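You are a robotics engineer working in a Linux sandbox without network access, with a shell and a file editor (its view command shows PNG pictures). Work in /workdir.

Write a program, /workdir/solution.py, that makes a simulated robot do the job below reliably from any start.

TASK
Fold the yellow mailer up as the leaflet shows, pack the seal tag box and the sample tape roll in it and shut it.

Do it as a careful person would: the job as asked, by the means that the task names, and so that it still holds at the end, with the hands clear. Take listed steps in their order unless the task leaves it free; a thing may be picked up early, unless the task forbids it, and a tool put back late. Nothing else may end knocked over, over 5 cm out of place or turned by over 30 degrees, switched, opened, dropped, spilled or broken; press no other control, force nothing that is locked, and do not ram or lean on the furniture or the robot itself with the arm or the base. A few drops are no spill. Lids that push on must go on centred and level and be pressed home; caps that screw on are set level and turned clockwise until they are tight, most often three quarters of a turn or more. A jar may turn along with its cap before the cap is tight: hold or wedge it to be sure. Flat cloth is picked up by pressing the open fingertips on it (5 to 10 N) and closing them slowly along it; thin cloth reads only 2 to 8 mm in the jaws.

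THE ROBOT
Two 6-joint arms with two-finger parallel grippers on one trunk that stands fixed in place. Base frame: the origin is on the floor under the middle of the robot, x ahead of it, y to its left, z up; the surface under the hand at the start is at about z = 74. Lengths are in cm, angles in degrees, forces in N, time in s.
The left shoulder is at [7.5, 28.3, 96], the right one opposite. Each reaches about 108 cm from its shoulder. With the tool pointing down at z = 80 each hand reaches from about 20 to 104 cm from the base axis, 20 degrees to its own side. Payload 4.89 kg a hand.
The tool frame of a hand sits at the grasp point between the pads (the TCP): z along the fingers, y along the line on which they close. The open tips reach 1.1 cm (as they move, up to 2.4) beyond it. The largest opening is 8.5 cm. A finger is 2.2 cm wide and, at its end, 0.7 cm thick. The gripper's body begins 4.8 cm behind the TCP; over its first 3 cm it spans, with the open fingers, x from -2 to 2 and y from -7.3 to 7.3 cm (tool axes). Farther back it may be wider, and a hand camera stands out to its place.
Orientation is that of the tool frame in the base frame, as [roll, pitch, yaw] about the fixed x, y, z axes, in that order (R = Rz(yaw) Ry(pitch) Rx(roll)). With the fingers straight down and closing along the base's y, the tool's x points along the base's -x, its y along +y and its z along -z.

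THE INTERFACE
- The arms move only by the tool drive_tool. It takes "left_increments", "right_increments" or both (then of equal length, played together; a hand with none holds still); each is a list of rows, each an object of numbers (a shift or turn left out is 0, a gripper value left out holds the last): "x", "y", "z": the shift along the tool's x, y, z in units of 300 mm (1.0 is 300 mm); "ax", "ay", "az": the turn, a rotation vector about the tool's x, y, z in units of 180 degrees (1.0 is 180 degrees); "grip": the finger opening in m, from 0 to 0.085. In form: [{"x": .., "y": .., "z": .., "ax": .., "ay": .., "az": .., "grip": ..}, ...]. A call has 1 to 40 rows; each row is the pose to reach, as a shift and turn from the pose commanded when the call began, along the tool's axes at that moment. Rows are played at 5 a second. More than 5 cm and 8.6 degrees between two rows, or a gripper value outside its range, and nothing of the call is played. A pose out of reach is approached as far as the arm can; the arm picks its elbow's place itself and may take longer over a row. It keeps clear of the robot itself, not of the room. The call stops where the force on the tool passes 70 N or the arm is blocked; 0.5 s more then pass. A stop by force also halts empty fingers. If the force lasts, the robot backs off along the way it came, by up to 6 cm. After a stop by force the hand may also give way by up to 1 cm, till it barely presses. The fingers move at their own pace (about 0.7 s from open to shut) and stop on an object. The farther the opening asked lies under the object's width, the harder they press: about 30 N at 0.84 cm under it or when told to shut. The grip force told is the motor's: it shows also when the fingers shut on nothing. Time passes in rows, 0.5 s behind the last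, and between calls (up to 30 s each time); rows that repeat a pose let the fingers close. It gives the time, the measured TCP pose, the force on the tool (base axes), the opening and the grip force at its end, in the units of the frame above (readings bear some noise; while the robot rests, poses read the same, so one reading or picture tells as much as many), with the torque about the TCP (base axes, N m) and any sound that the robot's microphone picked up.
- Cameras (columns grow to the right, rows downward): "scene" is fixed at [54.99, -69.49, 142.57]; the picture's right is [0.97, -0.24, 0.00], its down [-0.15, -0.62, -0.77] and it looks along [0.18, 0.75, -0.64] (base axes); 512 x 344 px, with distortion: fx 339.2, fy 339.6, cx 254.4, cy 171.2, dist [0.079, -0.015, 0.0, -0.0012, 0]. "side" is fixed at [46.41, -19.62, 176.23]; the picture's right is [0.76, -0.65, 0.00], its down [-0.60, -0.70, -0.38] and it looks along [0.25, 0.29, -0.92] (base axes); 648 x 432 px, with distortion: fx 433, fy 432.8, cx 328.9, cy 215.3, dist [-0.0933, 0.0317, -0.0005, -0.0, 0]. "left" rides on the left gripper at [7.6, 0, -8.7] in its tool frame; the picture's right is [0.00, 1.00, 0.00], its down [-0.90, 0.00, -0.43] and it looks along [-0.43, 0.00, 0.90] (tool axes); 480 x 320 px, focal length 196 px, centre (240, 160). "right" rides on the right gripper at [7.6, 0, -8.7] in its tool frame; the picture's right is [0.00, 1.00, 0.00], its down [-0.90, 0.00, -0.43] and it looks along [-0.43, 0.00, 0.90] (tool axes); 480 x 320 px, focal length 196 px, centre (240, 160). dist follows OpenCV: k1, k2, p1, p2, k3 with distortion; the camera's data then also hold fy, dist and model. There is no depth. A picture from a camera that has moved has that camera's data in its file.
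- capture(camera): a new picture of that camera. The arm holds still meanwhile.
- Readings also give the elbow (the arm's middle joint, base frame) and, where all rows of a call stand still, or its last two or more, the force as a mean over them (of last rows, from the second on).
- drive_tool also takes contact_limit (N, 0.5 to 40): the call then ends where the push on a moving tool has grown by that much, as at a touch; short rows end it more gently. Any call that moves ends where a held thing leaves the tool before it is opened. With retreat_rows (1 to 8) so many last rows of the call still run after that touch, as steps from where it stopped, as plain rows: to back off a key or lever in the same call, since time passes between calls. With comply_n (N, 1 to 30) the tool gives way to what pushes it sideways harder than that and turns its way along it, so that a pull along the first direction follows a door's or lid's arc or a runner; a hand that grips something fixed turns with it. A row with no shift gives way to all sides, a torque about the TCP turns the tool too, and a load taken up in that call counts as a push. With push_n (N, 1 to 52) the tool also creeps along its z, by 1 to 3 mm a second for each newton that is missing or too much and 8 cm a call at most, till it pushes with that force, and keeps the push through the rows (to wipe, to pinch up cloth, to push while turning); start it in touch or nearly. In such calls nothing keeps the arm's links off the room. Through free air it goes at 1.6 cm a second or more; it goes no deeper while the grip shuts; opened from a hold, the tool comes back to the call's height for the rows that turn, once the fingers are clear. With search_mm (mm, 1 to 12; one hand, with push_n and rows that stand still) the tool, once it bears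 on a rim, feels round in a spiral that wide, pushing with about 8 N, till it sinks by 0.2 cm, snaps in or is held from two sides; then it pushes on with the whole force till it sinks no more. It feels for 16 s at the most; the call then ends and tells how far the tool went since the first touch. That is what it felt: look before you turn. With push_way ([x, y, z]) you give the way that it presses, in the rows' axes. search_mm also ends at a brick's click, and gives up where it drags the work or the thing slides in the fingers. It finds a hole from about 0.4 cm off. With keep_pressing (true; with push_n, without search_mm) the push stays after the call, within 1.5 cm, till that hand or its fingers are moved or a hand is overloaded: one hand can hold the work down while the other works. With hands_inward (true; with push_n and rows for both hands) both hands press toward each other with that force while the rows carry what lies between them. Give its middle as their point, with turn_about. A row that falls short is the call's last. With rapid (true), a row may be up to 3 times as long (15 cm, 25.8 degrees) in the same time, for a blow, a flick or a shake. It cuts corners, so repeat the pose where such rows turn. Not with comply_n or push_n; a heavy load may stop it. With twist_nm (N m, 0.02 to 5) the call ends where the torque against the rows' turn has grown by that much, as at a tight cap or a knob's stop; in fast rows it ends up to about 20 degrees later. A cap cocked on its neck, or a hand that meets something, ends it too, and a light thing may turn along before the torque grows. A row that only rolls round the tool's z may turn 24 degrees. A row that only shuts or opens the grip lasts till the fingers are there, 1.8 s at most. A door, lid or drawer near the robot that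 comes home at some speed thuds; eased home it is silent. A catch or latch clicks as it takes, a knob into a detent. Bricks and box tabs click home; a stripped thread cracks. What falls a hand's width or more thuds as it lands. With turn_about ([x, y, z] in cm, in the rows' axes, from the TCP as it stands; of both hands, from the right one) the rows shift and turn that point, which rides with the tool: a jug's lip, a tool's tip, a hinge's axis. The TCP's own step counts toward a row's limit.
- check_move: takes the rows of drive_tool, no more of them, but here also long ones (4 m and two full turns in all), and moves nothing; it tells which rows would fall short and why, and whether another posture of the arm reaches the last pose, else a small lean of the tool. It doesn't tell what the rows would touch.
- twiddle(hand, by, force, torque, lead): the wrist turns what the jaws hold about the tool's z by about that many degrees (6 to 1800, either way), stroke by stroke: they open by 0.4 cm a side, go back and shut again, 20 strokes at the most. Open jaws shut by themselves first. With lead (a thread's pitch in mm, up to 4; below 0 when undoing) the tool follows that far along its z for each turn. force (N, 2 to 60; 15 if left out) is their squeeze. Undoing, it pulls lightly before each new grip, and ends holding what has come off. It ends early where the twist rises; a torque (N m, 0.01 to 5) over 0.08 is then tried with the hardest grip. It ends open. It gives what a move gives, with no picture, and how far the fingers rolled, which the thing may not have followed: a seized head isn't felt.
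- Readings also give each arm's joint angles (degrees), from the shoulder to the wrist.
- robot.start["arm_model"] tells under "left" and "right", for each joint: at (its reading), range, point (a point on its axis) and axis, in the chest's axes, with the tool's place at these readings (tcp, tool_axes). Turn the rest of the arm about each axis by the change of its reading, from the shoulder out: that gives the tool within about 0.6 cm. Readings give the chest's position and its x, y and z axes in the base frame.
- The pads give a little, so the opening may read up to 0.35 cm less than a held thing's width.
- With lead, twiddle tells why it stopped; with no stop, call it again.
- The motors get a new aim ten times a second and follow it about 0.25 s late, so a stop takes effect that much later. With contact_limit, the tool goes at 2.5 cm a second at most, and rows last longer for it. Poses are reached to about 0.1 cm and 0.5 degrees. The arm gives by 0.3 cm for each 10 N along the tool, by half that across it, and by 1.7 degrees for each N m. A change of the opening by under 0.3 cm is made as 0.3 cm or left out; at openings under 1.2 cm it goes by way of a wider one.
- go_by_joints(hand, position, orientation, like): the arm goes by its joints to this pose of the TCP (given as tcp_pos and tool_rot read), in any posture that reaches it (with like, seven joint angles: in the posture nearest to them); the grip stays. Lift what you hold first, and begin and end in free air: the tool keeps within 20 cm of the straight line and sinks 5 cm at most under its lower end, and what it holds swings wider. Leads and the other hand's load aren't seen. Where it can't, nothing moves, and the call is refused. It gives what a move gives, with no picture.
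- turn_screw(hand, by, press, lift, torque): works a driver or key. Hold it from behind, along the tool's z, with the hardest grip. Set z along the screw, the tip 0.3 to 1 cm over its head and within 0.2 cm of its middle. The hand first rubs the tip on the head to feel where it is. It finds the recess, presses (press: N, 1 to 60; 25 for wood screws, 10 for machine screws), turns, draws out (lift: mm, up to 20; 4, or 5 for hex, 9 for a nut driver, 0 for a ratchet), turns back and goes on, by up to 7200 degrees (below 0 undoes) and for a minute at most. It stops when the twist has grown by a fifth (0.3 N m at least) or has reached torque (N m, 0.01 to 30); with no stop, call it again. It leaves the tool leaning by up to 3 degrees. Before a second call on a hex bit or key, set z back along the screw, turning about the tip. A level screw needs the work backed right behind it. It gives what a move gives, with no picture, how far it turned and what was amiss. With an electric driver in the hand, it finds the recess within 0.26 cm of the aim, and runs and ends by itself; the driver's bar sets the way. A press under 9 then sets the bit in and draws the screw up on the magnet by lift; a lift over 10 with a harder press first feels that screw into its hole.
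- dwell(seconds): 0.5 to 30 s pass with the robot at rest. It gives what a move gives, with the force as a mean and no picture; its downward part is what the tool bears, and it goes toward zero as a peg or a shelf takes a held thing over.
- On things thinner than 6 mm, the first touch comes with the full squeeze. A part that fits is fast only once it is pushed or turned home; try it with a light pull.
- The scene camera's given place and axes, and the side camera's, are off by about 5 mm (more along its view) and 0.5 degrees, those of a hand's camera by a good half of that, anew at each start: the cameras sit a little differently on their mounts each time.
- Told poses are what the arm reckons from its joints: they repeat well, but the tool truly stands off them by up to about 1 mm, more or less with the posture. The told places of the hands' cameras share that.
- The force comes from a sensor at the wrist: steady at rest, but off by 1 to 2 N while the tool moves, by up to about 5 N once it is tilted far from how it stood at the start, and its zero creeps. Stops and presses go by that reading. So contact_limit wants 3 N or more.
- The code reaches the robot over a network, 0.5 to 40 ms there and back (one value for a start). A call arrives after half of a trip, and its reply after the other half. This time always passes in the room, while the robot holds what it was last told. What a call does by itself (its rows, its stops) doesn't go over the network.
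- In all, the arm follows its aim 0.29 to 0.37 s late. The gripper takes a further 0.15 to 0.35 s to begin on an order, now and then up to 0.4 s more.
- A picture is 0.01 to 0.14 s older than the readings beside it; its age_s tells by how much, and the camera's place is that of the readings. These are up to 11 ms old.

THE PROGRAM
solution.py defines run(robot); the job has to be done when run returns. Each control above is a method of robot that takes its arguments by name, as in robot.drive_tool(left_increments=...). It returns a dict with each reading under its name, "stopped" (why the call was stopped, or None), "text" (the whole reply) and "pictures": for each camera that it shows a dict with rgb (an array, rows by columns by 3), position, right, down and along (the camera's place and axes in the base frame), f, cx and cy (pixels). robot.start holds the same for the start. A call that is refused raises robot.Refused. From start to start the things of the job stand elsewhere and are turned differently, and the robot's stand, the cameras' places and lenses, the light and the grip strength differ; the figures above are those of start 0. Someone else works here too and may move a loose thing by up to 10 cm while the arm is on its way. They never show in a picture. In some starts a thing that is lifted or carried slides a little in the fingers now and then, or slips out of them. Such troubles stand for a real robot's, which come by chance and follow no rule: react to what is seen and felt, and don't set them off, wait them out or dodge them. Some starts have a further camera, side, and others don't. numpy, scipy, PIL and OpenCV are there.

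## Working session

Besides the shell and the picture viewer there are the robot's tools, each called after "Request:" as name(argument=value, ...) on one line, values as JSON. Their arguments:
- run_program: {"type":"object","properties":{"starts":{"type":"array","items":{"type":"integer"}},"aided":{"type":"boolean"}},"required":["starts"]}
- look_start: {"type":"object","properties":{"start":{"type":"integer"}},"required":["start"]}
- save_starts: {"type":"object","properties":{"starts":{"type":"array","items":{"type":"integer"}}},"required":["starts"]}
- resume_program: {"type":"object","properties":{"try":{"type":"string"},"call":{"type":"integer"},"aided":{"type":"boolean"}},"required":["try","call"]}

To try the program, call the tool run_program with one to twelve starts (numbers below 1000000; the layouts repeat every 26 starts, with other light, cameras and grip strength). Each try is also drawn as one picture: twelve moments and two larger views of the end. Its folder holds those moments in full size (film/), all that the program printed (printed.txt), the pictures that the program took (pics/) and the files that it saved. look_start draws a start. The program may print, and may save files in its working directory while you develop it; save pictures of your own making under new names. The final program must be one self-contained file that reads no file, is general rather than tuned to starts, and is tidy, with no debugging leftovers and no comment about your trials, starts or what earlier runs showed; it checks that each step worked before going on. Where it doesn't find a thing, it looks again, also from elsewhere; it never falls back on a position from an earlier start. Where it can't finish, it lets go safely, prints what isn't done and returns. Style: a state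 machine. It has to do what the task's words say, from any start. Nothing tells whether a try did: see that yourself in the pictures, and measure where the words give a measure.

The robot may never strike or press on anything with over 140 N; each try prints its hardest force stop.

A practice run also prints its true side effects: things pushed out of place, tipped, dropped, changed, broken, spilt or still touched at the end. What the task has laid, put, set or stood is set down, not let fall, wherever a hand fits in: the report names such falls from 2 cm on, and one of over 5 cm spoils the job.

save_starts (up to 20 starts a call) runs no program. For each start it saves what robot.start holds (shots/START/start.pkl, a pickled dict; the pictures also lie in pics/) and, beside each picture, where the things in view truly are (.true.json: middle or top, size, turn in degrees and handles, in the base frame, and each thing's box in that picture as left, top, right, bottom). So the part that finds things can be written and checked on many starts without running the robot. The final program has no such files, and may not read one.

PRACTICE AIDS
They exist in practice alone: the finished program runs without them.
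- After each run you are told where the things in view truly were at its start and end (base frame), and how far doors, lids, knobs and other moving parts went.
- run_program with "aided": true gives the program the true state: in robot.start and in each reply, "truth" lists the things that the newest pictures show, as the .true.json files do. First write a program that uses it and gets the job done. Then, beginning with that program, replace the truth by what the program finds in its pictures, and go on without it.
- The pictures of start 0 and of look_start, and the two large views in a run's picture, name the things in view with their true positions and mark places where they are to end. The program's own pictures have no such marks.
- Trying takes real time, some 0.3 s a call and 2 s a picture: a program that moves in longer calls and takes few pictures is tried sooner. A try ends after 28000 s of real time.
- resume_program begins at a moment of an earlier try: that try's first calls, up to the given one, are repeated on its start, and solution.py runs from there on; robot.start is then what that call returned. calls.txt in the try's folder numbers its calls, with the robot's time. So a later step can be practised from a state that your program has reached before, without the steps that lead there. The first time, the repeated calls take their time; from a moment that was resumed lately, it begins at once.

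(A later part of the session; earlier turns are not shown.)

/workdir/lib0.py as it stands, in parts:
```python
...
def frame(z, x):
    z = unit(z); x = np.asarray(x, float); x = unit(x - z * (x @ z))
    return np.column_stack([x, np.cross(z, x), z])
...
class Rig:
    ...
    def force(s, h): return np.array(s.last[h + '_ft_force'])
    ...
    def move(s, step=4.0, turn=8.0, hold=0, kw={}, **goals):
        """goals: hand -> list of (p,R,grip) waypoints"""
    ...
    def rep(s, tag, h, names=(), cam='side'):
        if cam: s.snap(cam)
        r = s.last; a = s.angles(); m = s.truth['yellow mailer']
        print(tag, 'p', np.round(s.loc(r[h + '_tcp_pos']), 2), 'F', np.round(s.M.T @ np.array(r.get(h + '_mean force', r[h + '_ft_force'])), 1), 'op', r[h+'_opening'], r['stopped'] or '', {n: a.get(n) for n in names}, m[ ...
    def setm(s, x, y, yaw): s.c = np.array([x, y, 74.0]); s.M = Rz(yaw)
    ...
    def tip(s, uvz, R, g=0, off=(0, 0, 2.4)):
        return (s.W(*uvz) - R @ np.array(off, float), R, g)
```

Request:
run_program(starts=[17], aided=true)

```text
start 17: the program ran to its end; ended at 42 s after 40 calls; force stops 0; side effects: sample mailer is still touched; picture: runs/004_start17/film.png
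truly, at the start (base frame, cm): yellow mailer middle [73.3, 2.7, 74.1], turned -93.0 degrees; seal tag box middle [83.5, 32.9, 74.8], turned -37.0 degrees; yellow mailer inside top [73.7, 2.7, 74.3], turned -93.0 degrees; sample tape roll middle [74.7, -29.5, 74.9], turned -14.0 degrees; yellow mailer right front ear middle [64.7, -8.2, 74.1], turned to -0.0 degrees (shut 90.0, open 0.0); yellow mailer right inner wall middle [72.4, -16.4, 74.1], turned to -0.0 degrees (shut 90.0, open 0.0); yellow mailer right wall top middle [72.6, -13.1, 74.1], turned to -0.0 degrees (shut 90.0, open 0.0); yellow mailer right outer wall middle [72.7, -9.7, 74.1], turned to -0.0 degrees (shut 90.0, open 0.0); yellow mailer left inner wall middle [74.2, 21.7, 74.1], turned to -0.0 degrees (shut 90.0, open 0.0); yellow mailer front wall middle [65.1, 3.1, 74.1], turned to 0.0 degrees (shut 90.0, open 0.0); yellow mailer left front ear middle [65.8, 14.3, 74.1], turned to -0.0 degrees (shut 90.0, open 0.0); yellow mailer left wall top middle [74.0, 18.4, 74.1], turned to -0.0 degrees (shut 90.0, open 0.0); yellow mailer left outer wall middle [73.9, 15.1, 74.1], turned to -0.0 degrees (shut 90.0, open 0.0); yellow mailer right back ear middle [80.8, -8.9, 74.1], turned to 0.0 degrees (shut 90.0, open 0.0); yellow mailer left back ear middle [81.9, 13.5, 74.1], turned to 0.0 degrees (shut 90.0, open 0.0); yellow mailer back wall middle [81.5, 2.3, 74.1], turned to -0.0 degrees (shut 90.0, open 0.0)
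truly, at the end (base frame, cm): yellow mailer middle [73.3, 2.7, 74.1], turned -93.0 degrees; seal tag box middle [83.5, 32.9, 74.8], turned -37.0 degrees; yellow mailer inside top [73.7, 2.7, 74.3], turned -93.0 degrees; sample tape roll middle [74.7, -29.5, 74.9], turned -14.0 degrees; yellow mailer right inner wall middle [72.4, -16.4, 74.2], turned to 0.0 degrees (shut 90.0, open 0.0); yellow mailer left outer wall middle [73.9, 15.1, 74.2], turned to 0.0 degrees (shut 90.0, open 0.0); yellow mailer right wall top middle [72.6, -13.1, 74.1], turned to -0.0 degrees (shut 90.0, open 0.0); yellow mailer front wall middle [65.1, 3.1, 74.2], turned to 0.0 degrees (shut 90.0, open 0.0); yellow mailer back wall middle [81.5, 2.3, 74.1], turned to 0.0 degrees (shut 90.0, open 0.0); yellow mailer left front ear middle [65.8, 14.3, 74.2], turned to 0.0 degrees (shut 90.0, open 0.0); yellow mailer left back ear middle [81.9, 13.5, 74.2], turned to 0.0 degrees (shut 90.0, open 0.0); yellow mailer left wall top middle [74.0, 18.4, 74.2], turned to -0.0 degrees (shut 90.0, open 0.0); yellow mailer right outer wall middle [72.7, -9.7, 74.1], turned to 0.0 degrees (shut 90.0, open 0.0); yellow mailer right back ear middle [80.8, -8.9, 74.2], turned to 0.0 degrees (shut 90.0, open 0.0); yellow mailer left inner wall middle [74.2, 21.7, 74.2], turned to -0.0 degrees (shut 90.0, open 0.0); yellow mailer right front ear middle [64.7, -8.2, 74.2], turned to 0.0 degrees (shut 90.0, open 0.0)
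truly, parts that move: yellow mailer right front ear turns from 90 (shut) to 0 (open) degrees: -0 at the start, -0 to -0 on the way, 0 at the end; yellow mailer right inner wall turns from 90 (shut) to 0 (open) degrees: -0 at the start, -0 to -0 on the way, 0 at the end; yellow mailer right wall top turns from 90 (shut) to 0 (open) degrees: -0 at the start, -0 to -0 on the way, -0 at the end; yellow mailer right outer wall turns from 90 (shut) to 0 (open) degrees: -0 at the start, -0 to -0 on the way, 0 at the end; yellow mailer left inner wall turns from 90 (shut) to 0 (open) degrees: -0 at the start, -0 to -0 on the way, -0 at the end; yellow mailer front wall turns from 90 (shut) to 0 (open) degrees: 0 at the start, 0 to 0 on the way, 0 at the end; yellow mailer left front ear turns from 90 (shut) to 0 (open) degrees: -0 at the start, -0 to -0 on the way, 0 at the end; yellow mailer left wall top turns from 90 (shut) to 0 (open) degrees: -0 at the start, -0 to -0 on the way, -0 at the end
] -93.0 0
t: 27.5
left_tcp_pos: [73.49, 8.07, 76.36]
left_tool_rot: [-145.2, -0.1, 177.2]
left_ft_force: [-4.5, 0.3, 15.1]
left_mean force: [-3.76, 0.63, 11.82]
left_still pressing with: 15
left_torque: [-0.17, 0.06, 0.03]
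left_opening: 0.0
left_grip_force: 19.8
left_joint angles: [5.6, 49.4, 0.0, 85.8, 137.0, 55.3, 3.4]
left_elbow: [38.01, 38.18, 123.7]
right_tcp_pos: [74.47, -21.46, 77.38]
right_tool_rot: [180.0, 0.0, 177.2]
right_ft_force: [-0.1, 0.4, 0.5]
right_mean force: [-0.08, 0.34, 0.32]
right_torque: [-0.07, 0.0, 0.02]
right_opening: 0.0
right_grip_force: 18.3
right_joint angles: [5.9, 44.6, 0.0, 84.5, 129.0, 89.9, 8.7]
right_elbow: [35.61, -38.19, 126.29]
left joints allow a turn about the tool's z of: [170.0, -170.0]
chest position: [-0.04, -0.0, 96.01]
chest axes: [[1.0, 0.0, 0.0005], [0.0, 1.0, 0.0], [-0.0005, 0.0, 1.0]]
hold p [-5.39 -0.06  2.36] F [-0.4 -3.8 11.8] op 0.0  {} [73.3, 2.7, 74.1] -93.0 0
u23.20 p [23.25  2.46  2.47] F [ 0.1 -0.2  0.5] op 0.0  {'right outer wall': 0.0, 'right wall top': -0.0, 'right inner wall': 0.0} [73.3, 2.7, 74.1] -93.0 0
u22.90 p [22.94  2.42  2.48] F [ 0.1 -0.4  0.3] op 0.0  {'right outer wall': 0.0, 'right wall top': -0.0, 'right inner wall': 0.0} [73.3, 2.7, 74.1] -93.0 0
u22.80 p [22.85  2.43  2.43] F [ 0.1 -0.4  0.3] op 0.0  {'right outer wall': 0.0, 'right wall top': -0.0, 'right inner wall': 0.0} [73.3, 2.7, 74.1] -93.0 0
u22.70 p [22.78  2.44  2.46] F [ 0.3 -0.4  0.2] op 0.0  {'right outer wall': 0.0, 'right wall top': -0.0, 'right inner wall': 0.0} [73.3, 2.7, 74.1] -93.0 0
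u22.60 p [22.66  2.41  2.48] F [ 0.3 -0.3  0.2] op 0.0  {'right outer wall': 0.0, 'right wall top': -0.0, 'right inner wall': 0.0} [73.3, 2.7, 74.1] -93.0 0
u22.60 p [22.67  2.4   2.73] F [ 0.2 -0.1  0.2] op 0.0  {'right outer wall': 0.0, 'right wall top': -0.0, 'right inner wall': 0.0} [73.3, 2.7, 74.1] -93.0 0
u22.55 p [22.59  2.46  3.06] F [ 0.  -0.3 -0.1] op 0.0  {'right outer wall': 0.0, 'right wall top': -0.0, 'right inner wall': 0.0} [73.3, 2.7, 74.1] -93.0 0
u22.50 p [22.51  2.44  3.42] F [ 0.  -0.3 -0. ] op 0.0  {'right outer wall': 0.0, 'right wall top': -0.0, 'right inner wall': 0.0} [73.3, 2.7, 74.1] -93.0 0
u22.40 p [22.44  2.46  3.9 ] F [ 0.1 -0.2  0. ] op 0.0  {'right outer wall': 0.0, 'right wall top': -0.0, 'right inner wall': 0.0} [73.3, 2.7, 74.1] -93.0 0
u22.20 p [22.25  2.42  4.95] F [ 0.1 -0.2  0.4] op 0.0  {'right outer wall': 0.0, 'right wall top': -0.0, 'right inner wall': 0.0} [73.3, 2.7, 74.1] -93.0 0
```

```bash
cd /workdir; grep -E "^(touch|z|card)" runs/004_start17/printed.txt | cut -c1-110; head -3 runs/004_start17/printed.txt
```

```text
touch table p [2.395e+01 2.000e-02 2.400e+00] F [-0.1 -0.5  1.6] op 0.0 stopped in row 13 (right hand): the fo
z0.30 p [ 2.406e+01 -2.000e-02  2.710e+00] F [-0.  -0.3  0.2] op 0.0  {} [73.3, 2.7, 74.1] -93.0 0
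z0.10 p [ 2.405e+01 -2.000e-02  2.500e+00] F [-0.  -0.4  0.2] op 0.0  {} [73.3, 2.7, 74.1] -93.0 0
z0.00 p [24.05 -0.03  2.4 ] F [-0.  -0.4  0.3] op 0.0  {} [73.3, 2.7, 74.1] -93.0 0
z-0.10 p [24.05 -0.03  2.4 ] F [ 0.1 -0.8  2.6] op 0.0  {} [73.3, 2.7, 74.1] -93.0 0
z-0.20 p [24.05 -0.03  2.39] F [ 0.2 -1.4  4.9] op 0.0  {} [73.3, 2.7, 74.1] -93.0 0
z-0.30 p [24.05 -0.03  2.39] F [ 0.4 -2.1  7. ] op 0.0  {} [73.3, 2.7, 74.1] -93.0 0
card z0.50 p [ 1.897e+01 -1.000e-02  2.860e+00] F [0.3 0.1 0.5] op 0.0  {} [73.3, 2.7, 74.1] -93.0 0
card z0.40 p [18.97 -0.    2.75] F [ 0.2 -0.   0.5] op 0.0  {} [73.3, 2.7, 74.1] -93.0 0
card z0.30 p [1.90e+01 1.00e-02 2.69e+00] F [ 0.1 -0.2  1.1] op 0.0  {} [73.3, 2.7, 74.1] -93.0 0
card z0.20 p [1.90e+01 1.00e-02 2.69e+00] F [ 0.2 -0.4  2.9] op 0.0  {} [73.3, 2.7, 74.1] -93.0 0
card z0.10 p [1.90e+01 1.00e-02 2.68e+00] F [ 0.4 -1.1  5.2] op 0.0  {} [73.3, 2.7, 74.1] -93.0 0
card z0.00 p [1.90e+01 1.00e-02 2.68e+00] F [ 0.7 -1.7  7.3] op 0.0  {} [73.3, 2.7, 74.1] -93.0 0
card z-0.10 p [1.90e+01 1.00e-02 2.67e+00] F [ 0.9 -2.3  9.4] op 0.0  {} [73.3, 2.7, 74.1] -93.0 0
t: 6.4
left_tcp_pos: [73.51, 8.07, 77.44]
left_tool_rot: [-145.6, -0.2, 177.2]
```

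```bash
cd /workdir; cat > vis0.py <<'E'
import numpy as np, cv2, json, pickle
def load(path):
    c=json.load(open(path[:-4]+'.json')); c['rgb']=cv2.imread(path)[:,:,::-1].copy(); return c
def project(c,P):
    d=np.asarray(P,float)-np.array(c['position']); z=d@np.array(c['along']); x=d@np.array(c['right'])/z; y=d@np.array(c['down'])/z
    if 'dist' in c:
        k1,k2,p1,p2,k3=c['dist']; r=x*x+y*y; k=1+r*(k1+r*(k2+r*k3))
        x,y=x*k+2*p1*x*y+p2*(r+2*x*x), y*k+p1*(r+2*y*y)+2*p2*x*y
    return np.stack([c['cx']+c['f']*x,c['cy']+c.get('fy',c['f'])*y],-1)
def rectify(c,pose,ur,vr,s,z=74.3,o=0.5):
    a=np.radians(pose[2]); U,V=np.meshgrid(np.arange(ur[0],ur[1],1/s),np.arange(vr[1],vr[0],-1/s))
    P=np.stack([pose[0]+U*np.cos(a)-V*np.sin(a),pose[1]+U*np.sin(a)+V*np.cos(a),U*0+z],-1)
    q=(project(c,P)-o).astype(np.float32)
    return cv2.remap(c['rgb'],q[...,0],q[...,1],cv2.INTER_CUBIC)
E
python3 - <<'E'
from vis0 import *
pose=[73.28,2.68,-92.71]
out=[]
for f,ur,vr in [('006',(5,24),(-12.5,7)),('008',(5,24),(-2.5,17))]:
    im=rectify(load(f'runs/003_start17/pics/{f}_right.png'),pose,ur,vr,45)[:,:,::-1].copy()
    for u in range(ur[0],ur[1]):
        x=int((u-ur[0])*45); cv2.line(im,(x,0),(x,2000),(255,128,0),1); cv2.putText(im,str(u),(x+2,12),0,.45,(255,255,255),1)
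    for v in range(int(np.ceil(vr[0])),int(vr[1])+1):
        y=int((vr[1]-v)*45); cv2.line(im,(0,y),(2000,y),(255,128,0),1); cv2.putText(im,str(v),(2,y-2),0,.45,(255,255,255),1)
    out.append(im)
cv2.imwrite('tmp/a.png',np.hstack(out))
E
```

```text
(no output)
```

View /workdir/tmp/a.png

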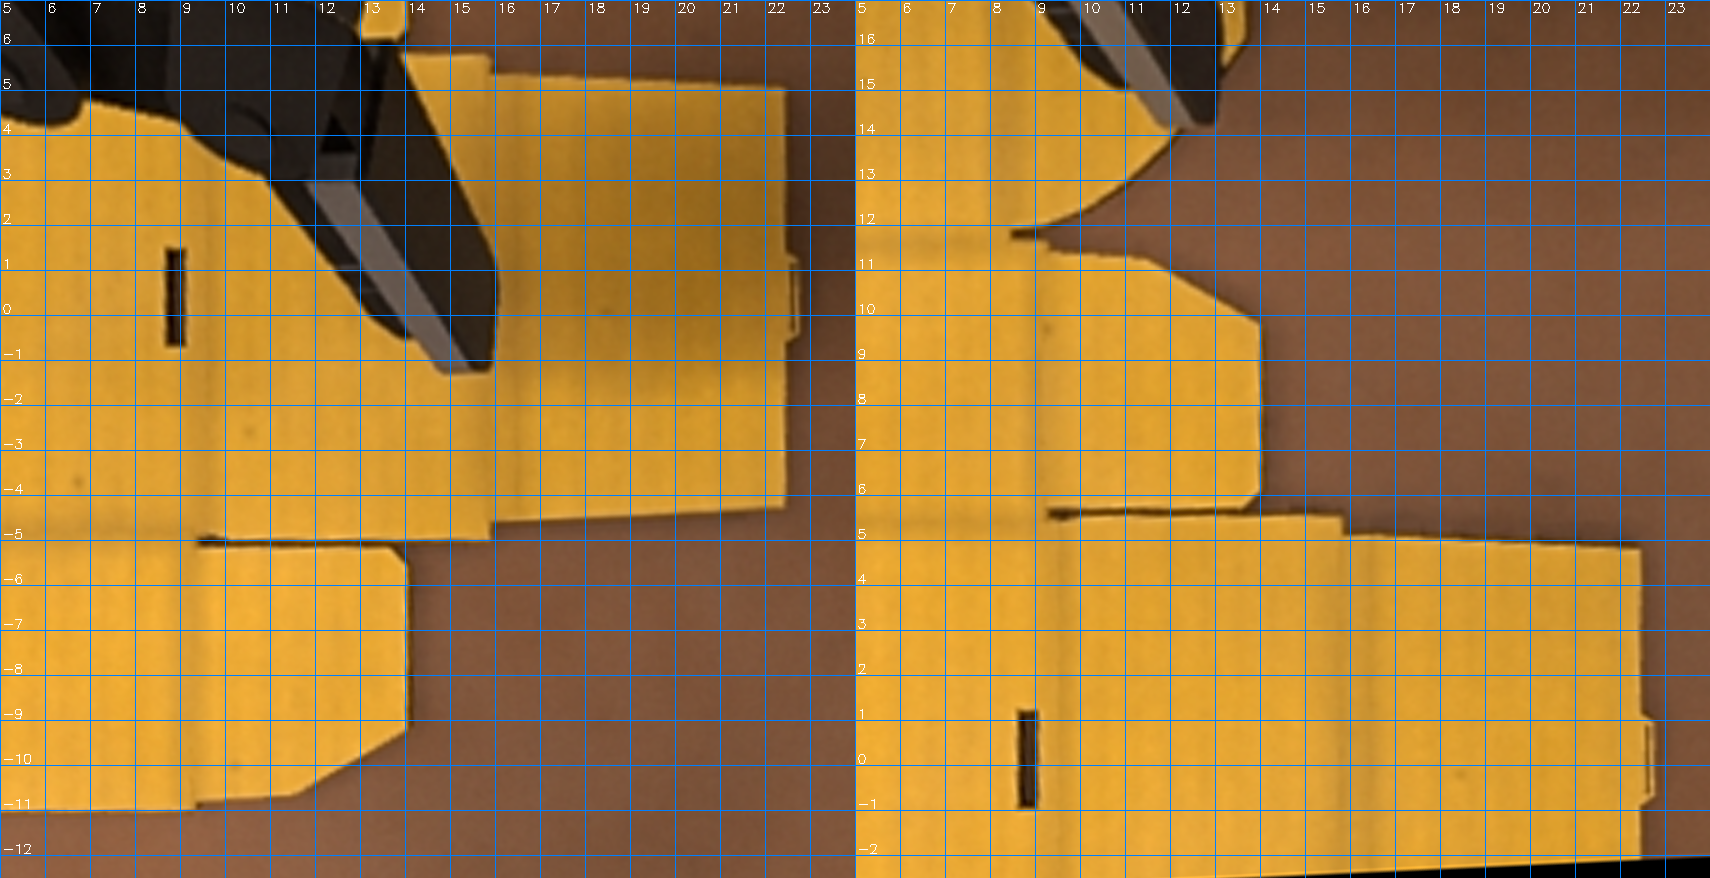

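```bash
cd /workdir; sed -i '1a np.set_printoptions(suppress=True, precision=2, linewidth=200)' lib0.py
cat > exp.py <<'E'
def run(robot):
    g = Rig(robot); g.setm(73.28,2.68,-92.71); M = g.M
    Dl = M @ frame([0,0,-1],[0,-1,0])
    Ll = M @ frame([np.sin(.6),0,-np.cos(.6)],[0,-1,0])
    g.move(left=[g.tip((-4,0,20),Ll), g.tip((-4,0,.8),Ll)], right=[g.tip((24,2.5,20),Dl), g.tip((24,2.5,1),Dl)])
    r = g.move(left=(None,None,0), hold=3, kw=dict(push_n=20, push_way=list(Ll.T@[0,0,-1]), keep_pressing=True)); g.rep('hold','left')
    N=['right outer wall','right wall top','right inner wall']
    g.move(right=g.tip((23,2.5,0),Dl),step=.5)
    u=22.7
    while u>21.8:
        g.move(right=g.tip((u,2.5,0),Dl),hold=2); g.rep('u%.2f'%u,'right',cam=None)
        if (M.T@g.force('right'))[0]>5: break
        u-=.07
    u0=u
    for z in (.2,.4,.7,1,1.5,2,3):
        g.move(right=g.tip((u0-(12.8-np.sqrt(12.8**2-z*z)),2.5,z),Dl),hold=2,step=.3); g.rep('z%.2f'%z,'right',N)
E
cat lib0.py exp.py > solution.py
```

```text
(no output)
```

Request:
run_program(starts=[17], aided=true)

```text
start 17: the program ran to its end; ended at 24 s after 24 calls; force stops 0; side effects: sample mailer is still touched; sample mailer right inner is still touched; picture: runs/005_start17/film.png
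truly, at the start (base frame, cm): yellow mailer middle [73.3, 2.7, 74.1], turned -93.0 degrees; seal tag box middle [83.5, 32.9, 74.8], turned -37.0 degrees; yellow mailer inside top [73.7, 2.7, 74.3], turned -93.0 degrees; sample tape roll middle [74.7, -29.5, 74.9], turned -14.0 degrees; yellow mailer right front ear middle [64.7, -8.2, 74.1], turned to -0.0 degrees (shut 90.0, open 0.0); yellow mailer right inner wall middle [72.4, -16.4, 74.1], turned to -0.0 degrees (shut 90.0, open 0.0); yellow mailer right wall top middle [72.6, -13.1, 74.1], turned to -0.0 degrees (shut 90.0, open 0.0); yellow mailer right outer wall middle [72.7, -9.7, 74.1], turned to -0.0 degrees (shut 90.0, open 0.0); yellow mailer left inner wall middle [74.2, 21.7, 74.1], turned to -0.0 degrees (shut 90.0, open 0.0); yellow mailer front wall middle [65.1, 3.1, 74.1], turned to 0.0 degrees (shut 90.0, open 0.0); yellow mailer left front ear middle [65.8, 14.3, 74.1], turned to -0.0 degrees (shut 90.0, open 0.0); yellow mailer left wall top middle [74.0, 18.4, 74.1], turned to -0.0 degrees (shut 90.0, open 0.0); yellow mailer left outer wall middle [73.9, 15.1, 74.1], turned to -0.0 degrees (shut 90.0, open 0.0); yellow mailer right back ear middle [80.8, -8.9, 74.1], turned to 0.0 degrees (shut 90.0, open 0.0); yellow mailer left back ear middle [81.9, 13.5, 74.1], turned to 0.0 degrees (shut 90.0, open 0.0); yellow mailer back wall middle [81.5, 2.3, 74.1], turned to -0.0 degrees (shut 90.0, open 0.0)
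truly, at the end (base frame, cm): yellow mailer middle [73.3, 2.7, 74.1], turned -93.0 degrees; seal tag box middle [83.5, 32.9, 74.8], turned -37.0 degrees; yellow mailer inside top [73.7, 2.7, 74.3], turned -93.0 degrees; sample tape roll middle [74.7, -29.5, 74.9], turned -14.0 degrees; yellow mailer right inner wall middle [72.5, -16.1, 76.1], turned to 6.6 degrees (shut 90.0, open 0.0); yellow mailer left outer wall middle [73.9, 15.1, 74.2], turned to 0.0 degrees (shut 90.0, open 0.0); yellow mailer right wall top middle [72.6, -13.0, 75.0], turned to 7.1 degrees (shut 90.0, open 0.0); yellow mailer front wall middle [65.2, 3.1, 74.2], turned to 0.0 degrees (shut 90.0, open 0.0); yellow mailer back wall middle [81.6, 2.4, 74.2], turned to 0.0 degrees (shut 90.0, open 0.0); yellow mailer left front ear middle [65.8, 14.3, 74.2], turned to 0.0 degrees (shut 90.0, open 0.0); yellow mailer left back ear middle [81.9, 13.6, 74.2], turned to 0.0 degrees (shut 90.0, open 0.0); yellow mailer left wall top middle [74.1, 18.5, 74.2], turned to -0.0 degrees (shut 90.0, open 0.0); yellow mailer right outer wall middle [72.8, -9.6, 74.5], turned to 6.9 degrees (shut 90.0, open 0.0); yellow mailer right back ear middle [80.9, -8.9, 74.2], turned to 0.0 degrees (shut 90.0, open 0.0); yellow mailer left inner wall middle [74.2, 21.8, 74.2], turned to -0.0 degrees (shut 90.0, open 0.0); yellow mailer right front ear middle [64.8, -8.2, 74.2], turned to 0.0 degrees (shut 90.0, open 0.0)
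truly, parts that move: yellow mailer right front ear turns from 90 (shut) to 0 (open) degrees: -0 at the start, -0 to -0 on the way, 0 at the end; yellow mailer right inner wall turns from 90 (shut) to 0 (open) degrees: -0 at the start, -0 to 6.6 on the way, 6.6 at the end; yellow mailer right wall top turns from 90 (shut) to 0 (open) degrees: -0 at the start, -0 to 7.1 on the way, 7.1 at the end; yellow mailer right outer wall turns from 90 (shut) to 0 (open) degrees: -0 at the start, -0 to 6.9 on the way, 6.9 at the end; yellow mailer left inner wall turns from 90 (shut) to 0 (open) degrees: -0 at the start, -0 to -0 on the way, -0 at the end; yellow mailer front wall turns from 90 (shut) to 0 (open) degrees: 0 at the start, 0 to 0 on the way, 0 at the end; yellow mailer left front ear turns from 90 (shut) to 0 (open) degrees: -0 at the start, -0 to -0 on the way, 0 at the end; yellow mailer left wall top turns from 90 (shut) to 0 (open) degrees: -0 at the start, -0 to -0 on the way, -0 at the end
hold p [-5.42  0.01  2.35] F [-0.4 -4.3 13.7] op 0.0  {} [73.3, 2.7, 74.1] -93.0 0
u22.70 p [22.74  2.42  2.47] F [ 0.2 -0.2  0.2] op 0.0  {} [73.3, 2.7, 74.1] -93.0 0
u22.63 p [22.64  2.42  2.41] F [ 0.5 -0.3  0.2] op 0.0  {} [73.3, 2.7, 74.1] -93.0 0
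u22.56 p [22.59  2.43  2.46] F [ 1.8 -0.1  0. ] op 0.0  {} [73.3, 2.7, 74.1] -93.0 0
u22.49 p [22.55  2.42  2.4 ] F [ 3.3 -0.4  0.7] op 0.0  {} [73.3, 2.7, 74.1] -93.0 0
u22.42 p [22.5   2.46  2.44] F [ 4.8 -0.7 -0.1] op 0.0  {} [73.3, 2.7, 74.1] -93.0 0
u22.35 p [22.5   2.46  2.44] F [ 4.8 -0.6 -0.1] op 0.0  {} [73.3, 2.7, 74.1] -93.0 0
z0.20 p [22.51  2.51  2.57] F [ 5.3 -0.9  0. ] op 0.0  {'right outer wall': 0.3, 'right wall top': 0.5, 'right inner wall': 0.4} [73.3, 2.7, 74.1] -93.0 0
z0.40 p [22.46  2.47  2.84] F [ 5.8  0.9 -0.2] op 0.0  {'right outer wall': 0.3, 'right wall top': 1.7, 'right inner wall': 1.7} [73.3, 2.7, 74.1] -93.0 0
z0.70 p [22.47  2.49  3.13] F [ 4.   1.9 -0.1] op 0.0  {'right outer wall': 1.3, 'right wall top': 2.0, 'right inner wall': 1.9} [73.3, 2.7, 74.1] -93.0 0
z1.00 p [22.42  2.48  3.37] F [ 4.7 -0.6  0.2] op 0.0  {'right outer wall': 1.3, 'right wall top': 3.1, 'right inner wall': 2.9} [73.3, 2.7, 74.1] -93.0 0
z1.50 p [22.38  2.49  3.89] F [3.7 0.  0.1] op 0.0  {'right outer wall': 2.5, 'right wall top': 4.2, 'right inner wall': 4.0} [73.3, 2.7, 74.1] -93.0 0
z2.00 p [22.29  2.48  4.38] F [ 4.1 -0.4  0.2] op 0.0  {'right outer wall': 4.0, 'right wall top': 5.1, 'right inner wall': 4.8} [73.3, 2.7, 74.1] -93.0 0
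z3.00 p [22.05  2.48  5.4 ] F [3.1 0.1 0.2] op 0.0  {'right outer wall': 6.9, 'right wall top': 7.1, 'right inner wall': 6.6} [73.3, 2.7, 74.1] -93.0 0
```

```bash
cd /workdir; cat > exp.py <<'E'
def run(robot):
    g = Rig(robot); g.setm(73.28,2.68,-92.71); M = g.M
    Dl = M @ frame([0,0,-1],[0,-1,0])
    Ll = M @ frame([np.sin(.8),0,-np.cos(.8)],[0,1,0]) 
    Ll = M @ frame([np.sin(.8),0,-np.cos(.8)],[0,-1,0]) 
    g.move(left=[g.tip((-6,3,20),Ll), g.tip((-6,3,1.2),Ll)], right=[g.tip((5,-14,20),Dl), g.tip((5,-14,1),Dl)])
    r = g.move(left=(None,None,0), hold=3, kw=dict(push_n=20, push_way=list(Ll.T@[0,0,-1]), keep_pressing=True)); g.rep('hold','left')
    N=['front wall','right front ear','back wall']
    v=-12.6
    while v<-11.6:
        g.move(right=g.tip((5,v,0),Dl),hold=2,step=.5); g.rep('v%.2f'%v,'right',cam=None)
        if (M.T@g.force('right'))[1]<-3: break
        v+=.07
    L=6.17; e=-v-5.16-L
    def at(th):
        t=np.radians(th)
        return g.tip((5,-5.16-L*np.cos(t)-.15*np.sin(t)-e,L*np.sin(t)),Dl)
    for th in (5,10,20,30,45,60):
        g.move(right=at(th),hold=2,step=.3); g.rep('th%d'%th,'right',N)
    def push(th,r=4.5):
        t=np.radians(th)
        if th<90: return g.tip((5,-5.16-L*np.cos(t)-.15-1.1,4),Dl)
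        return g.tip((5,-5.16-r*np.cos(t)-.15*np.sin(t)-1.1,.15+r*np.sin(t)-.15*np.cos(t)),Dl)
    g.move(right=g.tip((5,-13,5),Dl),hold=2,step=.5); g.rep('free','right',N)
    g.move(right=g.tip((5,-13,2),Dl),hold=2,step=1)
    for th in (90,105,120,135,150):
        g.move(right=[push(a) for a in range(90,th+1,5)],hold=2,step=.5); g.rep('push%d'%th,'right',N)
        g.move(right=[push(a) for a in range(th,89,-5)]+[g.tip((5,-13,3.5),Dl)],hold=2,step=1); g.rep('free','right',N)
        if th in (90,135):
            for k in range(2): robot.dwell(seconds=15); g.rep('later','right',N)
E
cat lib0.py exp.py > solution.py
```

```text
(no output)
```

Request:
run_program(starts=[17], aided=true)

```text
start 17: the program ran to its end; ended at 139 s after 55 calls; force stops 0; side effects: sample mailer is still touched; picture: runs/006_start17/film.png
truly, at the start (base frame, cm): yellow mailer middle [73.3, 2.7, 74.1], turned -93.0 degrees; seal tag box middle [83.5, 32.9, 74.8], turned -37.0 degrees; yellow mailer inside top [73.7, 2.7, 74.3], turned -93.0 degrees; sample tape roll middle [74.7, -29.5, 74.9], turned -14.0 degrees; yellow mailer right front ear middle [64.7, -8.2, 74.1], turned to -0.0 degrees (shut 90.0, open 0.0); yellow mailer right inner wall middle [72.4, -16.4, 74.1], turned to -0.0 degrees (shut 90.0, open 0.0); yellow mailer right wall top middle [72.6, -13.1, 74.1], turned to -0.0 degrees (shut 90.0, open 0.0); yellow mailer right outer wall middle [72.7, -9.7, 74.1], turned to -0.0 degrees (shut 90.0, open 0.0); yellow mailer left inner wall middle [74.2, 21.7, 74.1], turned to -0.0 degrees (shut 90.0, open 0.0); yellow mailer front wall middle [65.1, 3.1, 74.1], turned to 0.0 degrees (shut 90.0, open 0.0); yellow mailer left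 front ear middle [65.8, 14.3, 74.1], turned to -0.0 degrees (shut 90.0, open 0.0); yellow mailer left wall top middle [74.0, 18.4, 74.1], turned to -0.0 degrees (shut 90.0, open 0.0); yellow mailer left outer wall middle [73.9, 15.1, 74.1], turned to -0.0 degrees (shut 90.0, open 0.0); yellow mailer right back ear middle [80.8, -8.9, 74.1], turned to 0.0 degrees (shut 90.0, open 0.0); yellow mailer left back ear middle [81.9, 13.5, 74.1], turned to 0.0 degrees (shut 90.0, open 0.0); yellow mailer back wall middle [81.5, 2.3, 74.1], turned to -0.0 degrees (shut 90.0, open 0.0)
truly, at the end (base frame, cm): yellow mailer middle [73.5, 2.7, 74.1], turned -92.0 degrees; seal tag box middle [83.5, 32.9, 74.8], turned -37.0 degrees; yellow mailer inside top [73.8, 2.6, 74.3], turned -92.0 degrees; sample tape roll middle [74.7, -29.5, 74.9], turned -14.0 degrees; yellow mailer left outer wall middle [73.9, 15.0, 74.1], turned to 0.0 degrees (shut 90.0, open 0.0); yellow mailer left back ear middle [81.9, 13.6, 74.2], turned to 0.0 degrees (shut 90.0, open 0.0); yellow mailer left wall top middle [74.1, 18.4, 74.2], turned to -0.0 degrees (shut 90.0, open 0.0); yellow mailer front wall middle [65.3, 3.0, 74.2], turned to 1.1 degrees (shut 90.0, open 0.0); yellow mailer back wall middle [81.7, 2.3, 74.1], turned to 0.0 degrees (shut 90.0, open 0.0); yellow mailer right front ear middle [65.0, -8.3, 74.2], turned to -0.0 degrees (shut 90.0, open 0.0); yellow mailer left front ear middle [65.8, 14.2, 74.2], turned to 0.0 degrees (shut 90.0, open 0.0); yellow mailer left inner wall middle [74.2, 21.7, 74.2], turned to -0.0 degrees (shut 90.0, open 0.0); yellow mailer left lid wing middle [90.1, 12.4, 74.1], turned to 0.0 degrees (shut 90.0, open 0.0); yellow mailer lid middle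 [89.7, 2.0, 74.2], turned to -0.0 degrees (shut 90.0, open 0.0); yellow mailer right outer wall middle [73.0, -9.7, 74.2], turned to -0.0 degrees (shut 90.0, open 0.0); yellow mailer right wall top middle [72.8, -13.1, 74.2], turned to 0.0 degrees (shut 90.0, open 0.0)
truly, parts that move: yellow mailer right front ear turns from 90 (shut) to 0 (open) degrees: -0 at the start, -0 to -0 on the way, -0 at the end; yellow mailer right inner wall turns from 90 (shut) to 0 (open) degrees: -0 at the start, -0 to -0 on the way, -0 at the end; yellow mailer right wall top turns from 90 (shut) to 0 (open) degrees: -0 at the start, -0 to -0 on the way, 0 at the end; yellow mailer right outer wall turns from 90 (shut) to 0 (open) degrees: -0 at the start, -0 to -0 on the way, -0 at the end; yellow mailer left inner wall turns from 90 (shut) to 0 (open) degrees: -0 at the start, -0 to -0 on the way, -0 at the end; yellow mailer front wall turns from 90 (shut) to 0 (open) degrees: 0 at the start, 0 to 1.2 on the way, 1.1 at the end; yellow mailer left front ear turns from 90 (shut) to 0 (open) degrees: -0 at the start, -0 to -0 on the way, 0 at the end; yellow mailer left wall top turns from 90 (shut) to 0 (open) degrees: -0 at the start, -0 to -0 on the way, -0 at the end
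0} [73.4, 2.6, 74.1] -92.0 0
th45 p [  4.98 -10.39   6.81] F [ 0.1 -0.5 -0. ] op 0.0  {'front wall': 1.2, 'right front ear': 0.0, 'back wall': 0.0} [73.4, 2.6, 74.1] -92.0 0
th60 p [ 4.97 -9.15  7.78] F [ 0.4 -0.4  0.3] op 0.0  {'front wall': 1.2, 'right front ear': 0.0, 'back wall': 0.0} [73.4, 2.6, 74.1] -92.0 0
free p [  5.03 -13.11   7.39] F [ 0.2 -0.   0.3] op 0.0  {'front wall': 1.2, 'right front ear': 0.0, 'back wall': 0.0} [73.4, 2.6, 74.1] -92.0 0
push90 p [ 4.98 -6.49  7.09] F [ 0.1 -0.4  0.3] op 0.0  {'front wall': 1.2, 'right front ear': 0.0, 'back wall': 0.0} [73.4, 2.6, 74.1] -92.0 0
free p [  5.03 -13.11   5.95] F [ 0.1 -0.2  0.4] op 0.0  {'front wall': 1.2, 'right front ear': 0.0, 'back wall': 0.0} [73.4, 2.6, 74.1] -92.0 0
later p [  5.03 -13.11   5.95] F [ 0.1 -0.2  0.4] op 0.0  {'front wall': 1.2, 'right front ear': 0.0, 'back wall': 0.0} [73.5, 2.6, 74.1] -92.0 0
later p [  5.03 -13.11   5.95] F [ 0.1 -0.2  0.4] op 0.0  {'front wall': 1.1, 'right front ear': 0.0, 'back wall': 0.0} [73.5, 2.7, 74.1] -92.0 0
push105 p [ 5.01 -5.26  6.99] F [ 0.3 -0.4  0.3] op 0.0  {'front wall': 1.1, 'right front ear': 0.0, 'back wall': 0.0} [73.5, 2.7, 74.1] -92.0 0
free p [  4.99 -13.04   5.93] F [ 0.1 -0.2  0.3] op 0.0  {'front wall': 1.1, 'right front ear': 0.0, 'back wall': 0.0} [73.5, 2.7, 74.1] -92.0 0
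push120 p [ 5.01 -4.23  6.58] F [-0.1 -0.1  0.2] op 0.0  {'front wall': 1.1, 'right front ear': 0.0, 'back wall': 0.0} [73.5, 2.7, 74.1] -92.0 0
free p [  4.98 -13.07   5.93] F [ 0.3 -0.2  0.4] op 0.0  {'front wall': 1.1, 'right front ear': 0.0, 'back wall': 0.0} [73.5, 2.7, 74.1] -92.0 0
push135 p [ 5.03 -3.24  5.89] F [ 0.1 -0.7  0.3] op 0.0  {'front wall': 1.1, 'right front ear': -0.0, 'back wall': 0.0} [73.5, 2.7, 74.1] -92.0 0
free p [  4.98 -13.07   5.92] F [ 0.2 -0.2  0.1] op 0.0  {'front wall': 1.1, 'right front ear': -0.0, 'back wall': 0.0} [73.5, 2.7, 74.1] -92.0 0
later p [  4.98 -13.07   5.92] F [ 0.2 -0.2  0.1] op 0.0  {'front wall': 1.1, 'right front ear': -0.0, 'back wall': 0.0} [73.5, 2.7, 74.1] -92.0 0
later p [  4.98 -13.07   5.92] F [ 0.2 -0.2  0.1] op 0.0  {'front wall': 1.1, 'right front ear': -0.0, 'back wall': 0.0} [73.5, 2.7, 74.1] -92.0 0
push150 p [ 5.04 -2.49  4.93] F [ 0.  -0.2  0.4] op 0.0  {'front wall': 1.1, 'right front ear': -0.0, 'back wall': 0.0} [73.5, 2.7, 74.1] -92.0 0
free p [  5.01 -13.06   5.95] F [-0.2 -0.2  0.6] op 0.0  {'front wall': 1.1, 'right front ear': -0.0, 'back wall': 0.0} [73.5, 2.7, 74.1] -92.0 0
```

```bash
cd /workdir; head -16 runs/006_start17/printed.txt | cut -c1-150
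```

```text
hold p [-7.78  3.04  2.28] F [-0.3 -2.5 14. ] op 0.0  {} [73.3, 2.7, 74.1] -93.0 0
v-12.60 p [  4.99 -12.68   2.49] F [-0.1 -0.4  0.4] op 0.0  {} [73.3, 2.7, 74.1] -93.0 0
v-12.53 p [  5.01 -12.64   2.43] F [-0.1 -0.5  0.6] op 0.0  {} [73.3, 2.7, 74.1] -93.0 0
v-12.46 p [  4.97 -12.52   2.45] F [-0.  -0.5  0.3] op 0.0  {} [73.3, 2.7, 74.1] -93.0 0
v-12.39 p [  5.02 -12.47   2.39] F [ 0.1 -0.4  0.4] op 0.0  {} [73.3, 2.7, 74.1] -93.0 0
v-12.32 p [  4.96 -12.38   2.44] F [-0.1 -0.5  0.3] op 0.0  {} [73.3, 2.7, 74.1] -93.0 0
v-12.25 p [  5.   -12.33   2.48] F [-0.2 -0.4  0.2] op 0.0  {} [73.3, 2.7, 74.1] -93.0 0
v-12.18 p [  4.97 -12.33   2.43] F [ 0.5 -2.5  1. ] op 0.0  {} [73.3, 2.7, 74.1] -93.0 0
v-12.11 p [  5.07 -12.18   2.46] F [-0.1 -2.8  0.2] op 0.0  {} [73.4, 2.6, 74.1] -92.0 0
v-12.04 p [  5.06 -12.17   2.45] F [ 1.6 -4.4  1.7] op 0.0  {} [73.4, 2.6, 74.1] -92.0 0
th5 p [  4.99 -12.09   2.97] F [ 0.1 -1.8 -0.4] op 0.0  {'front wall': 1.2, 'right front ear': 0.0, 'back wall': 0.0} [73.4, 2.6, 74.1] -92.0 0
th10 p [  4.97 -12.05   3.5 ] F [ 0.1 -0.4 -0.2] op 0.0  {'front wall': 1.2, 'right front ear': 0.0, 'back wall': 0.0} [73.4, 2.6, 74.1] -92.0 0
th20 p [  5.01 -11.77   4.52] F [-0.  -0.   0.1] op 0.0  {'front wall': 1.2, 'right front ear': 0.0, 'back wall': 0.0} [73.4, 2.6, 74.1] -92.0 0
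th30 p [  5.   -11.33   5.49] F [ 0.1 -0.4 -0.1] op 0.0  {'front wall': 1.2, 'right front ear': 0.0, 'back wall': 0.0} [73.4, 2.6, 74.1] -92.0 0
th45 p [  4.98 -10.39   6.81] F [ 0.1 -0.5 -0. ] op 0.0  {'front wall': 1.2, 'right front ear': 0.0, 'back wall': 0.0} [73.4, 2.6, 74.1] -92.0 0
th60 p [ 4.97 -9.15  7.78] F [ 0.4 -0.4  0.3] op 0.0  {'front wall': 1.2, 'right front ear': 0.0, 'back wall': 0.0} [73.4, 2.6, 74.1] -92.0 0
```

```bash
cd /workdir; python3 - <<'E'
s=open('exp.py').read()
s=s.replace("g.move(left=[g.tip((-6,3,20),Ll), g.tip((-6,3,1.2),Ll)],","g.move(left=[g.tip((-5,0,20),Ll,6,(0,0,1.8)), g.tip((-5,3,1.2),Ll,6,(0,0,1.8))],")
s=s.replace("Ll = M @ frame([np.sin(.8),0,-np.cos(.8)],[0,-1,0]) ","Ll = M @ frame([np.sin(.6),0,-np.cos(.6)],[-1,0,0]) ")
s=s.replace("left=(None,None,0), hold=3, kw=dict(push_n=20","left=(None,None,None), hold=6, kw=dict(push_n=30")
s=s.replace("tip((5,","tip((3,").replace("for th in (5,10,20,30,45,60):","for th in (10,20,30,45,60):")
open('exp.py','w').write(s)
E
cat lib0.py exp.py > solution.py; echo 'print("\n"*3000)' > /dev/null
```

```text
(no output)
```

Request:
run_program(starts=[17], aided=true)

```text
start 17: the program ran to its end; ended at 140 s after 52 calls; force stops 0; side effects: sample mailer is still touched; sample mailer back is still touched; picture: runs/007_start17/film.png
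truly, at the start (base frame, cm): yellow mailer middle [73.3, 2.7, 74.1], turned -93.0 degrees; seal tag box middle [83.5, 32.9, 74.8], turned -37.0 degrees; yellow mailer inside top [73.7, 2.7, 74.3], turned -93.0 degrees; sample tape roll middle [74.7, -29.5, 74.9], turned -14.0 degrees; yellow mailer right front ear middle [64.7, -8.2, 74.1], turned to -0.0 degrees (shut 90.0, open 0.0); yellow mailer right inner wall middle [72.4, -16.4, 74.1], turned to -0.0 degrees (shut 90.0, open 0.0); yellow mailer right wall top middle [72.6, -13.1, 74.1], turned to -0.0 degrees (shut 90.0, open 0.0); yellow mailer right outer wall middle [72.7, -9.7, 74.1], turned to -0.0 degrees (shut 90.0, open 0.0); yellow mailer left inner wall middle [74.2, 21.7, 74.1], turned to -0.0 degrees (shut 90.0, open 0.0); yellow mailer front wall middle [65.1, 3.1, 74.1], turned to 0.0 degrees (shut 90.0, open 0.0); yellow mailer left front ear middle [65.8, 14.3, 74.1], turned to -0.0 degrees (shut 90.0, open 0.0); yellow mailer left wall top middle [74.0, 18.4, 74.1], turned to -0.0 degrees (shut 90.0, open 0.0); yellow mailer left outer wall middle [73.9, 15.1, 74.1], turned to -0.0 degrees (shut 90.0, open 0.0); yellow mailer right back ear middle [80.8, -8.9, 74.1], turned to 0.0 degrees (shut 90.0, open 0.0); yellow mailer left back ear middle [81.9, 13.5, 74.1], turned to 0.0 degrees (shut 90.0, open 0.0); yellow mailer back wall middle [81.5, 2.3, 74.1], turned to -0.0 degrees (shut 90.0, open 0.0)
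truly, at the end (base frame, cm): yellow mailer middle [73.4, 2.8, 74.1], turned -93.0 degrees; seal tag box middle [83.5, 32.9, 74.8], turned -37.0 degrees; yellow mailer inside top [73.8, 2.7, 74.3], turned -93.0 degrees; sample tape roll middle [74.7, -29.5, 74.9], turned -14.0 degrees; yellow mailer left outer wall middle [74.0, 15.1, 74.1], turned to 0.0 degrees (shut 90.0, open 0.0); yellow mailer left back ear middle [82.0, 13.6, 74.2], turned to 0.0 degrees (shut 90.0, open 0.0); yellow mailer front wall middle [65.2, 3.2, 74.2], turned to 0.1 degrees (shut 90.0, open 0.0); yellow mailer back wall middle [81.6, 2.4, 74.1], turned to -0.0 degrees (shut 90.0, open 0.0); yellow mailer left wall top middle [74.1, 18.5, 74.2], turned to -0.0 degrees (shut 90.0, open 0.0); yellow mailer right front ear middle [64.8, -8.1, 74.2], turned to -0.0 degrees (shut 90.0, open 0.0); yellow mailer left front ear middle [65.9, 14.4, 74.2], turned to -0.0 degrees (shut 90.0, open 0.0); yellow mailer left inner wall middle [74.3, 21.8, 74.2], turned to -0.0 degrees (shut 90.0, open 0.0); yellow mailer left lid wing middle [90.1, 12.4, 74.2], turned to 0.0 degrees (shut 90.0, open 0.0); yellow mailer lid middle [89.6, 2.0, 74.1], turned to 0.0 degrees (shut 90.0, open 0.0); yellow mailer right outer wall middle [72.8, -9.6, 74.1], turned to -0.0 degrees (shut 90.0, open 0.0); yellow mailer right back ear middle [80.9, -8.9, 74.2], turned to 0.0 degrees (shut 90.0, open 0.0)
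truly, parts that move: yellow mailer right front ear turns from 90 (shut) to 0 (open) degrees: -0 at the start, -0 to -0 on the way, -0 at the end; yellow mailer right inner wall turns from 90 (shut) to 0 (open) degrees: -0 at the start, -0 to -0 on the way, -0 at the end; yellow mailer right wall top turns from 90 (shut) to 0 (open) degrees: -0 at the start, -0 to -0 on the way, -0 at the end; yellow mailer right outer wall turns from 90 (shut) to 0 (open) degrees: -0 at the start, -0 to -0 on the way, -0 at the end; yellow mailer left inner wall turns from 90 (shut) to 0 (open) degrees: -0 at the start, -0 to -0 on the way, -0 at the end; yellow mailer front wall turns from 90 (shut) to 0 (open) degrees: 0 at the start, 0 to 0.1 on the way, 0.1 at the end; yellow mailer left front ear turns from 90 (shut) to 0 (open) degrees: -0 at the start, -0 to -0 on the way, -0 at the end; yellow mailer left wall top turns from 90 (shut) to 0 (open) degrees: -0 at the start, -0 to -0 on the way, -0 at the end
0 0
th45 p [  3.   -10.45   6.82] F [ 0.  -0.4  0.3] op 0.0  {'front wall': 0.1, 'right front ear': -0.0, 'back wall': -0.0} [73.3, 2.7, 74.1] -93.0 0
th60 p [ 3.02 -9.24  7.78] F [ 0.1 -0.6  0.2] op 0.0  {'front wall': 0.1, 'right front ear': -0.0, 'back wall': -0.0} [73.3, 2.7, 74.1] -93.0 0
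free p [  2.98 -13.08   7.4 ] F [0.2 0.1 0.4] op 0.0  {'front wall': 0.1, 'right front ear': -0.0, 'back wall': -0.0} [73.3, 2.7, 74.1] -93.0 0
push90 p [ 2.97 -6.48  7.05] F [ 0.2 -0.5  0.4] op 0.0  {'front wall': 0.1, 'right front ear': -0.0, 'back wall': -0.0} [73.3, 2.7, 74.1] -93.0 0
free p [  2.98 -12.98   5.89] F [-0.1 -0.3  0.4] op 0.0  {'front wall': 0.1, 'right front ear': -0.0, 'back wall': -0.0} [73.3, 2.7, 74.1] -93.0 0
later p [  2.98 -12.98   5.89] F [-0.1 -0.3  0.4] op 0.0  {'front wall': 0.1, 'right front ear': -0.0, 'back wall': -0.0} [73.3, 2.7, 74.1] -93.0 0
later p [  2.98 -12.98   5.89] F [-0.1 -0.3  0.4] op 0.0  {'front wall': 0.1, 'right front ear': -0.0, 'back wall': -0.0} [73.3, 2.7, 74.1] -93.0 0
push105 p [ 3.02 -5.27  6.93] F [ 0.3 -0.4  0.3] op 0.0  {'front wall': 0.1, 'right front ear': -0.0, 'back wall': -0.0} [73.3, 2.7, 74.1] -93.0 0
free p [  3.   -13.04   5.9 ] F [-0.1 -0.1  0.1] op 0.0  {'front wall': 0.1, 'right front ear': -0.0, 'back wall': -0.0} [73.4, 2.7, 74.1] -93.0 0
push120 p [ 2.96 -4.16  6.58] F [-0.  -0.3  0.5] op 0.0  {'front wall': 0.1, 'right front ear': -0.0, 'back wall': -0.0} [73.4, 2.7, 74.1] -93.0 0
free p [  3.02 -13.02   5.88] F [ 0.2 -0.2  0.5] op 0.0  {'front wall': 0.1, 'right front ear': -0.0, 'back wall': -0.0} [73.4, 2.7, 74.1] -93.0 0
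push135 p [ 2.98 -3.24  5.84] F [ 0.1 -0.4  0.3] op 0.0  {'front wall': 0.1, 'right front ear': -0.0, 'back wall': -0.0} [73.4, 2.7, 74.1] -93.0 0
free p [  2.99 -13.05   5.9 ] F [ 0.2 -0.1  0.3] op 0.0  {'front wall': 0.1, 'right front ear': -0.0, 'back wall': -0.0} [73.4, 2.7, 74.1] -93.0 0
later p [  2.99 -13.05   5.9 ] F [ 0.2 -0.1  0.3] op 0.0  {'front wall': 0.1, 'right front ear': -0.0, 'back wall': -0.0} [73.4, 2.7, 74.1] -93.0 0
later p [  2.99 -13.05   5.9 ] F [ 0.2 -0.1  0.3] op 0.0  {'front wall': 0.1, 'right front ear': -0.0, 'back wall': -0.0} [73.4, 2.8, 74.1] -93.0 0
push150 p [ 2.98 -2.45  4.92] F [-0.2 -0.5  0.3] op 0.0  {'front wall': 0.1, 'right front ear': -0.0, 'back wall': -0.0} [73.4, 2.8, 74.1] -93.0 0
free p [  2.96 -13.02   5.93] F [-0.2 -0.2  0.7] op 0.0  {'front wall': 0.1, 'right front ear': -0.0, 'back wall': -0.0} [73.4, 2.8, 74.1] -93.0 0
```

```bash
cd /workdir; head -16 runs/007_start17/printed.txt | cut -c1-150
```

```text
hold p [-6.   3.1  2.3] F [ 2.  -3.6 22.3] op 6.36  {} [73.3, 2.7, 74.1] -93.0 0
v-12.60 p [  2.98 -12.69   2.46] F [ 0.1 -0.4  0.5] op 0.0  {} [73.3, 2.7, 74.1] -93.0 0
v-12.53 p [  2.98 -12.69   2.46] F [ 0.2 -0.4  0.5] op 0.0  {} [73.3, 2.7, 74.1] -93.0 0
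v-12.46 p [  2.99 -12.57   2.43] F [ 0.2 -0.3  0.3] op 0.0  {} [73.3, 2.7, 74.1] -93.0 0
v-12.39 p [  3.01 -12.46   2.46] F [-0.  -0.4  0.2] op 0.0  {} [73.3, 2.7, 74.1] -93.0 0
v-12.32 p [  2.97 -12.41   2.43] F [-0.2 -0.5  0.3] op 0.0  {} [73.3, 2.7, 74.1] -93.0 0
v-12.25 p [  3.   -12.36   2.47] F [-0.1 -0.5  0.3] op 0.0  {} [73.3, 2.7, 74.1] -93.0 0
v-12.18 p [  2.97 -12.33   2.43] F [ 0.6 -2.4  0.9] op 0.0  {} [73.3, 2.7, 74.1] -93.0 0
v-12.11 p [  2.97 -12.31   2.43] F [ 0.8 -5.2  0.3] op 0.0  {} [73.3, 2.7, 74.1] -93.0 0
th10 p [  2.98 -12.1    3.53] F [ 0.1 -1.3 -0.2] op 0.0  {'front wall': 0.1, 'right front ear': -0.0, 'back wall': -0.0} [73.3, 2.7, 74.1] -93.0 0
th20 p [  2.99 -11.88   4.57] F [-0.2 -0.4  0.1] op 0.0  {'front wall': 0.1, 'right front ear': -0.0, 'back wall': -0.0} [73.3, 2.7, 74.1] -93.0 0
th30 p [  3.   -11.43   5.57] F [-0.1 -0.4  0.1] op 0.0  {'front wall': 0.1, 'right front ear': -0.0, 'back wall': -0.0} [73.3, 2.7, 74.1] -93.0 0
th45 p [  3.   -10.45   6.82] F [ 0.  -0.4  0.3] op 0.0  {'front wall': 0.1, 'right front ear': -0.0, 'back wall': -0.0} [73.3, 2.7, 74.1] -93.0 0
th60 p [ 3.02 -9.24  7.78] F [ 0.1 -0.6  0.2] op 0.0  {'front wall': 0.1, 'right front ear': -0.0, 'back wall': -0.0} [73.3, 2.7, 74.1] -93.0 0
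free p [  2.98 -13.08   7.4 ] F [0.2 0.1 0.4] op 0.0  {'front wall': 0.1, 'right front ear': -0.0, 'back wall': -0.0} [73.3, 2.7, 74.1] -93.0 0
push90 p [ 2.97 -6.48  7.05] F [ 0.2 -0.5  0.4] op 0.0  {'front wall': 0.1, 'right front ear': -0.0, 'back wall': -0.0} [73.3, 2.7, 74.1] -93.0 0
```

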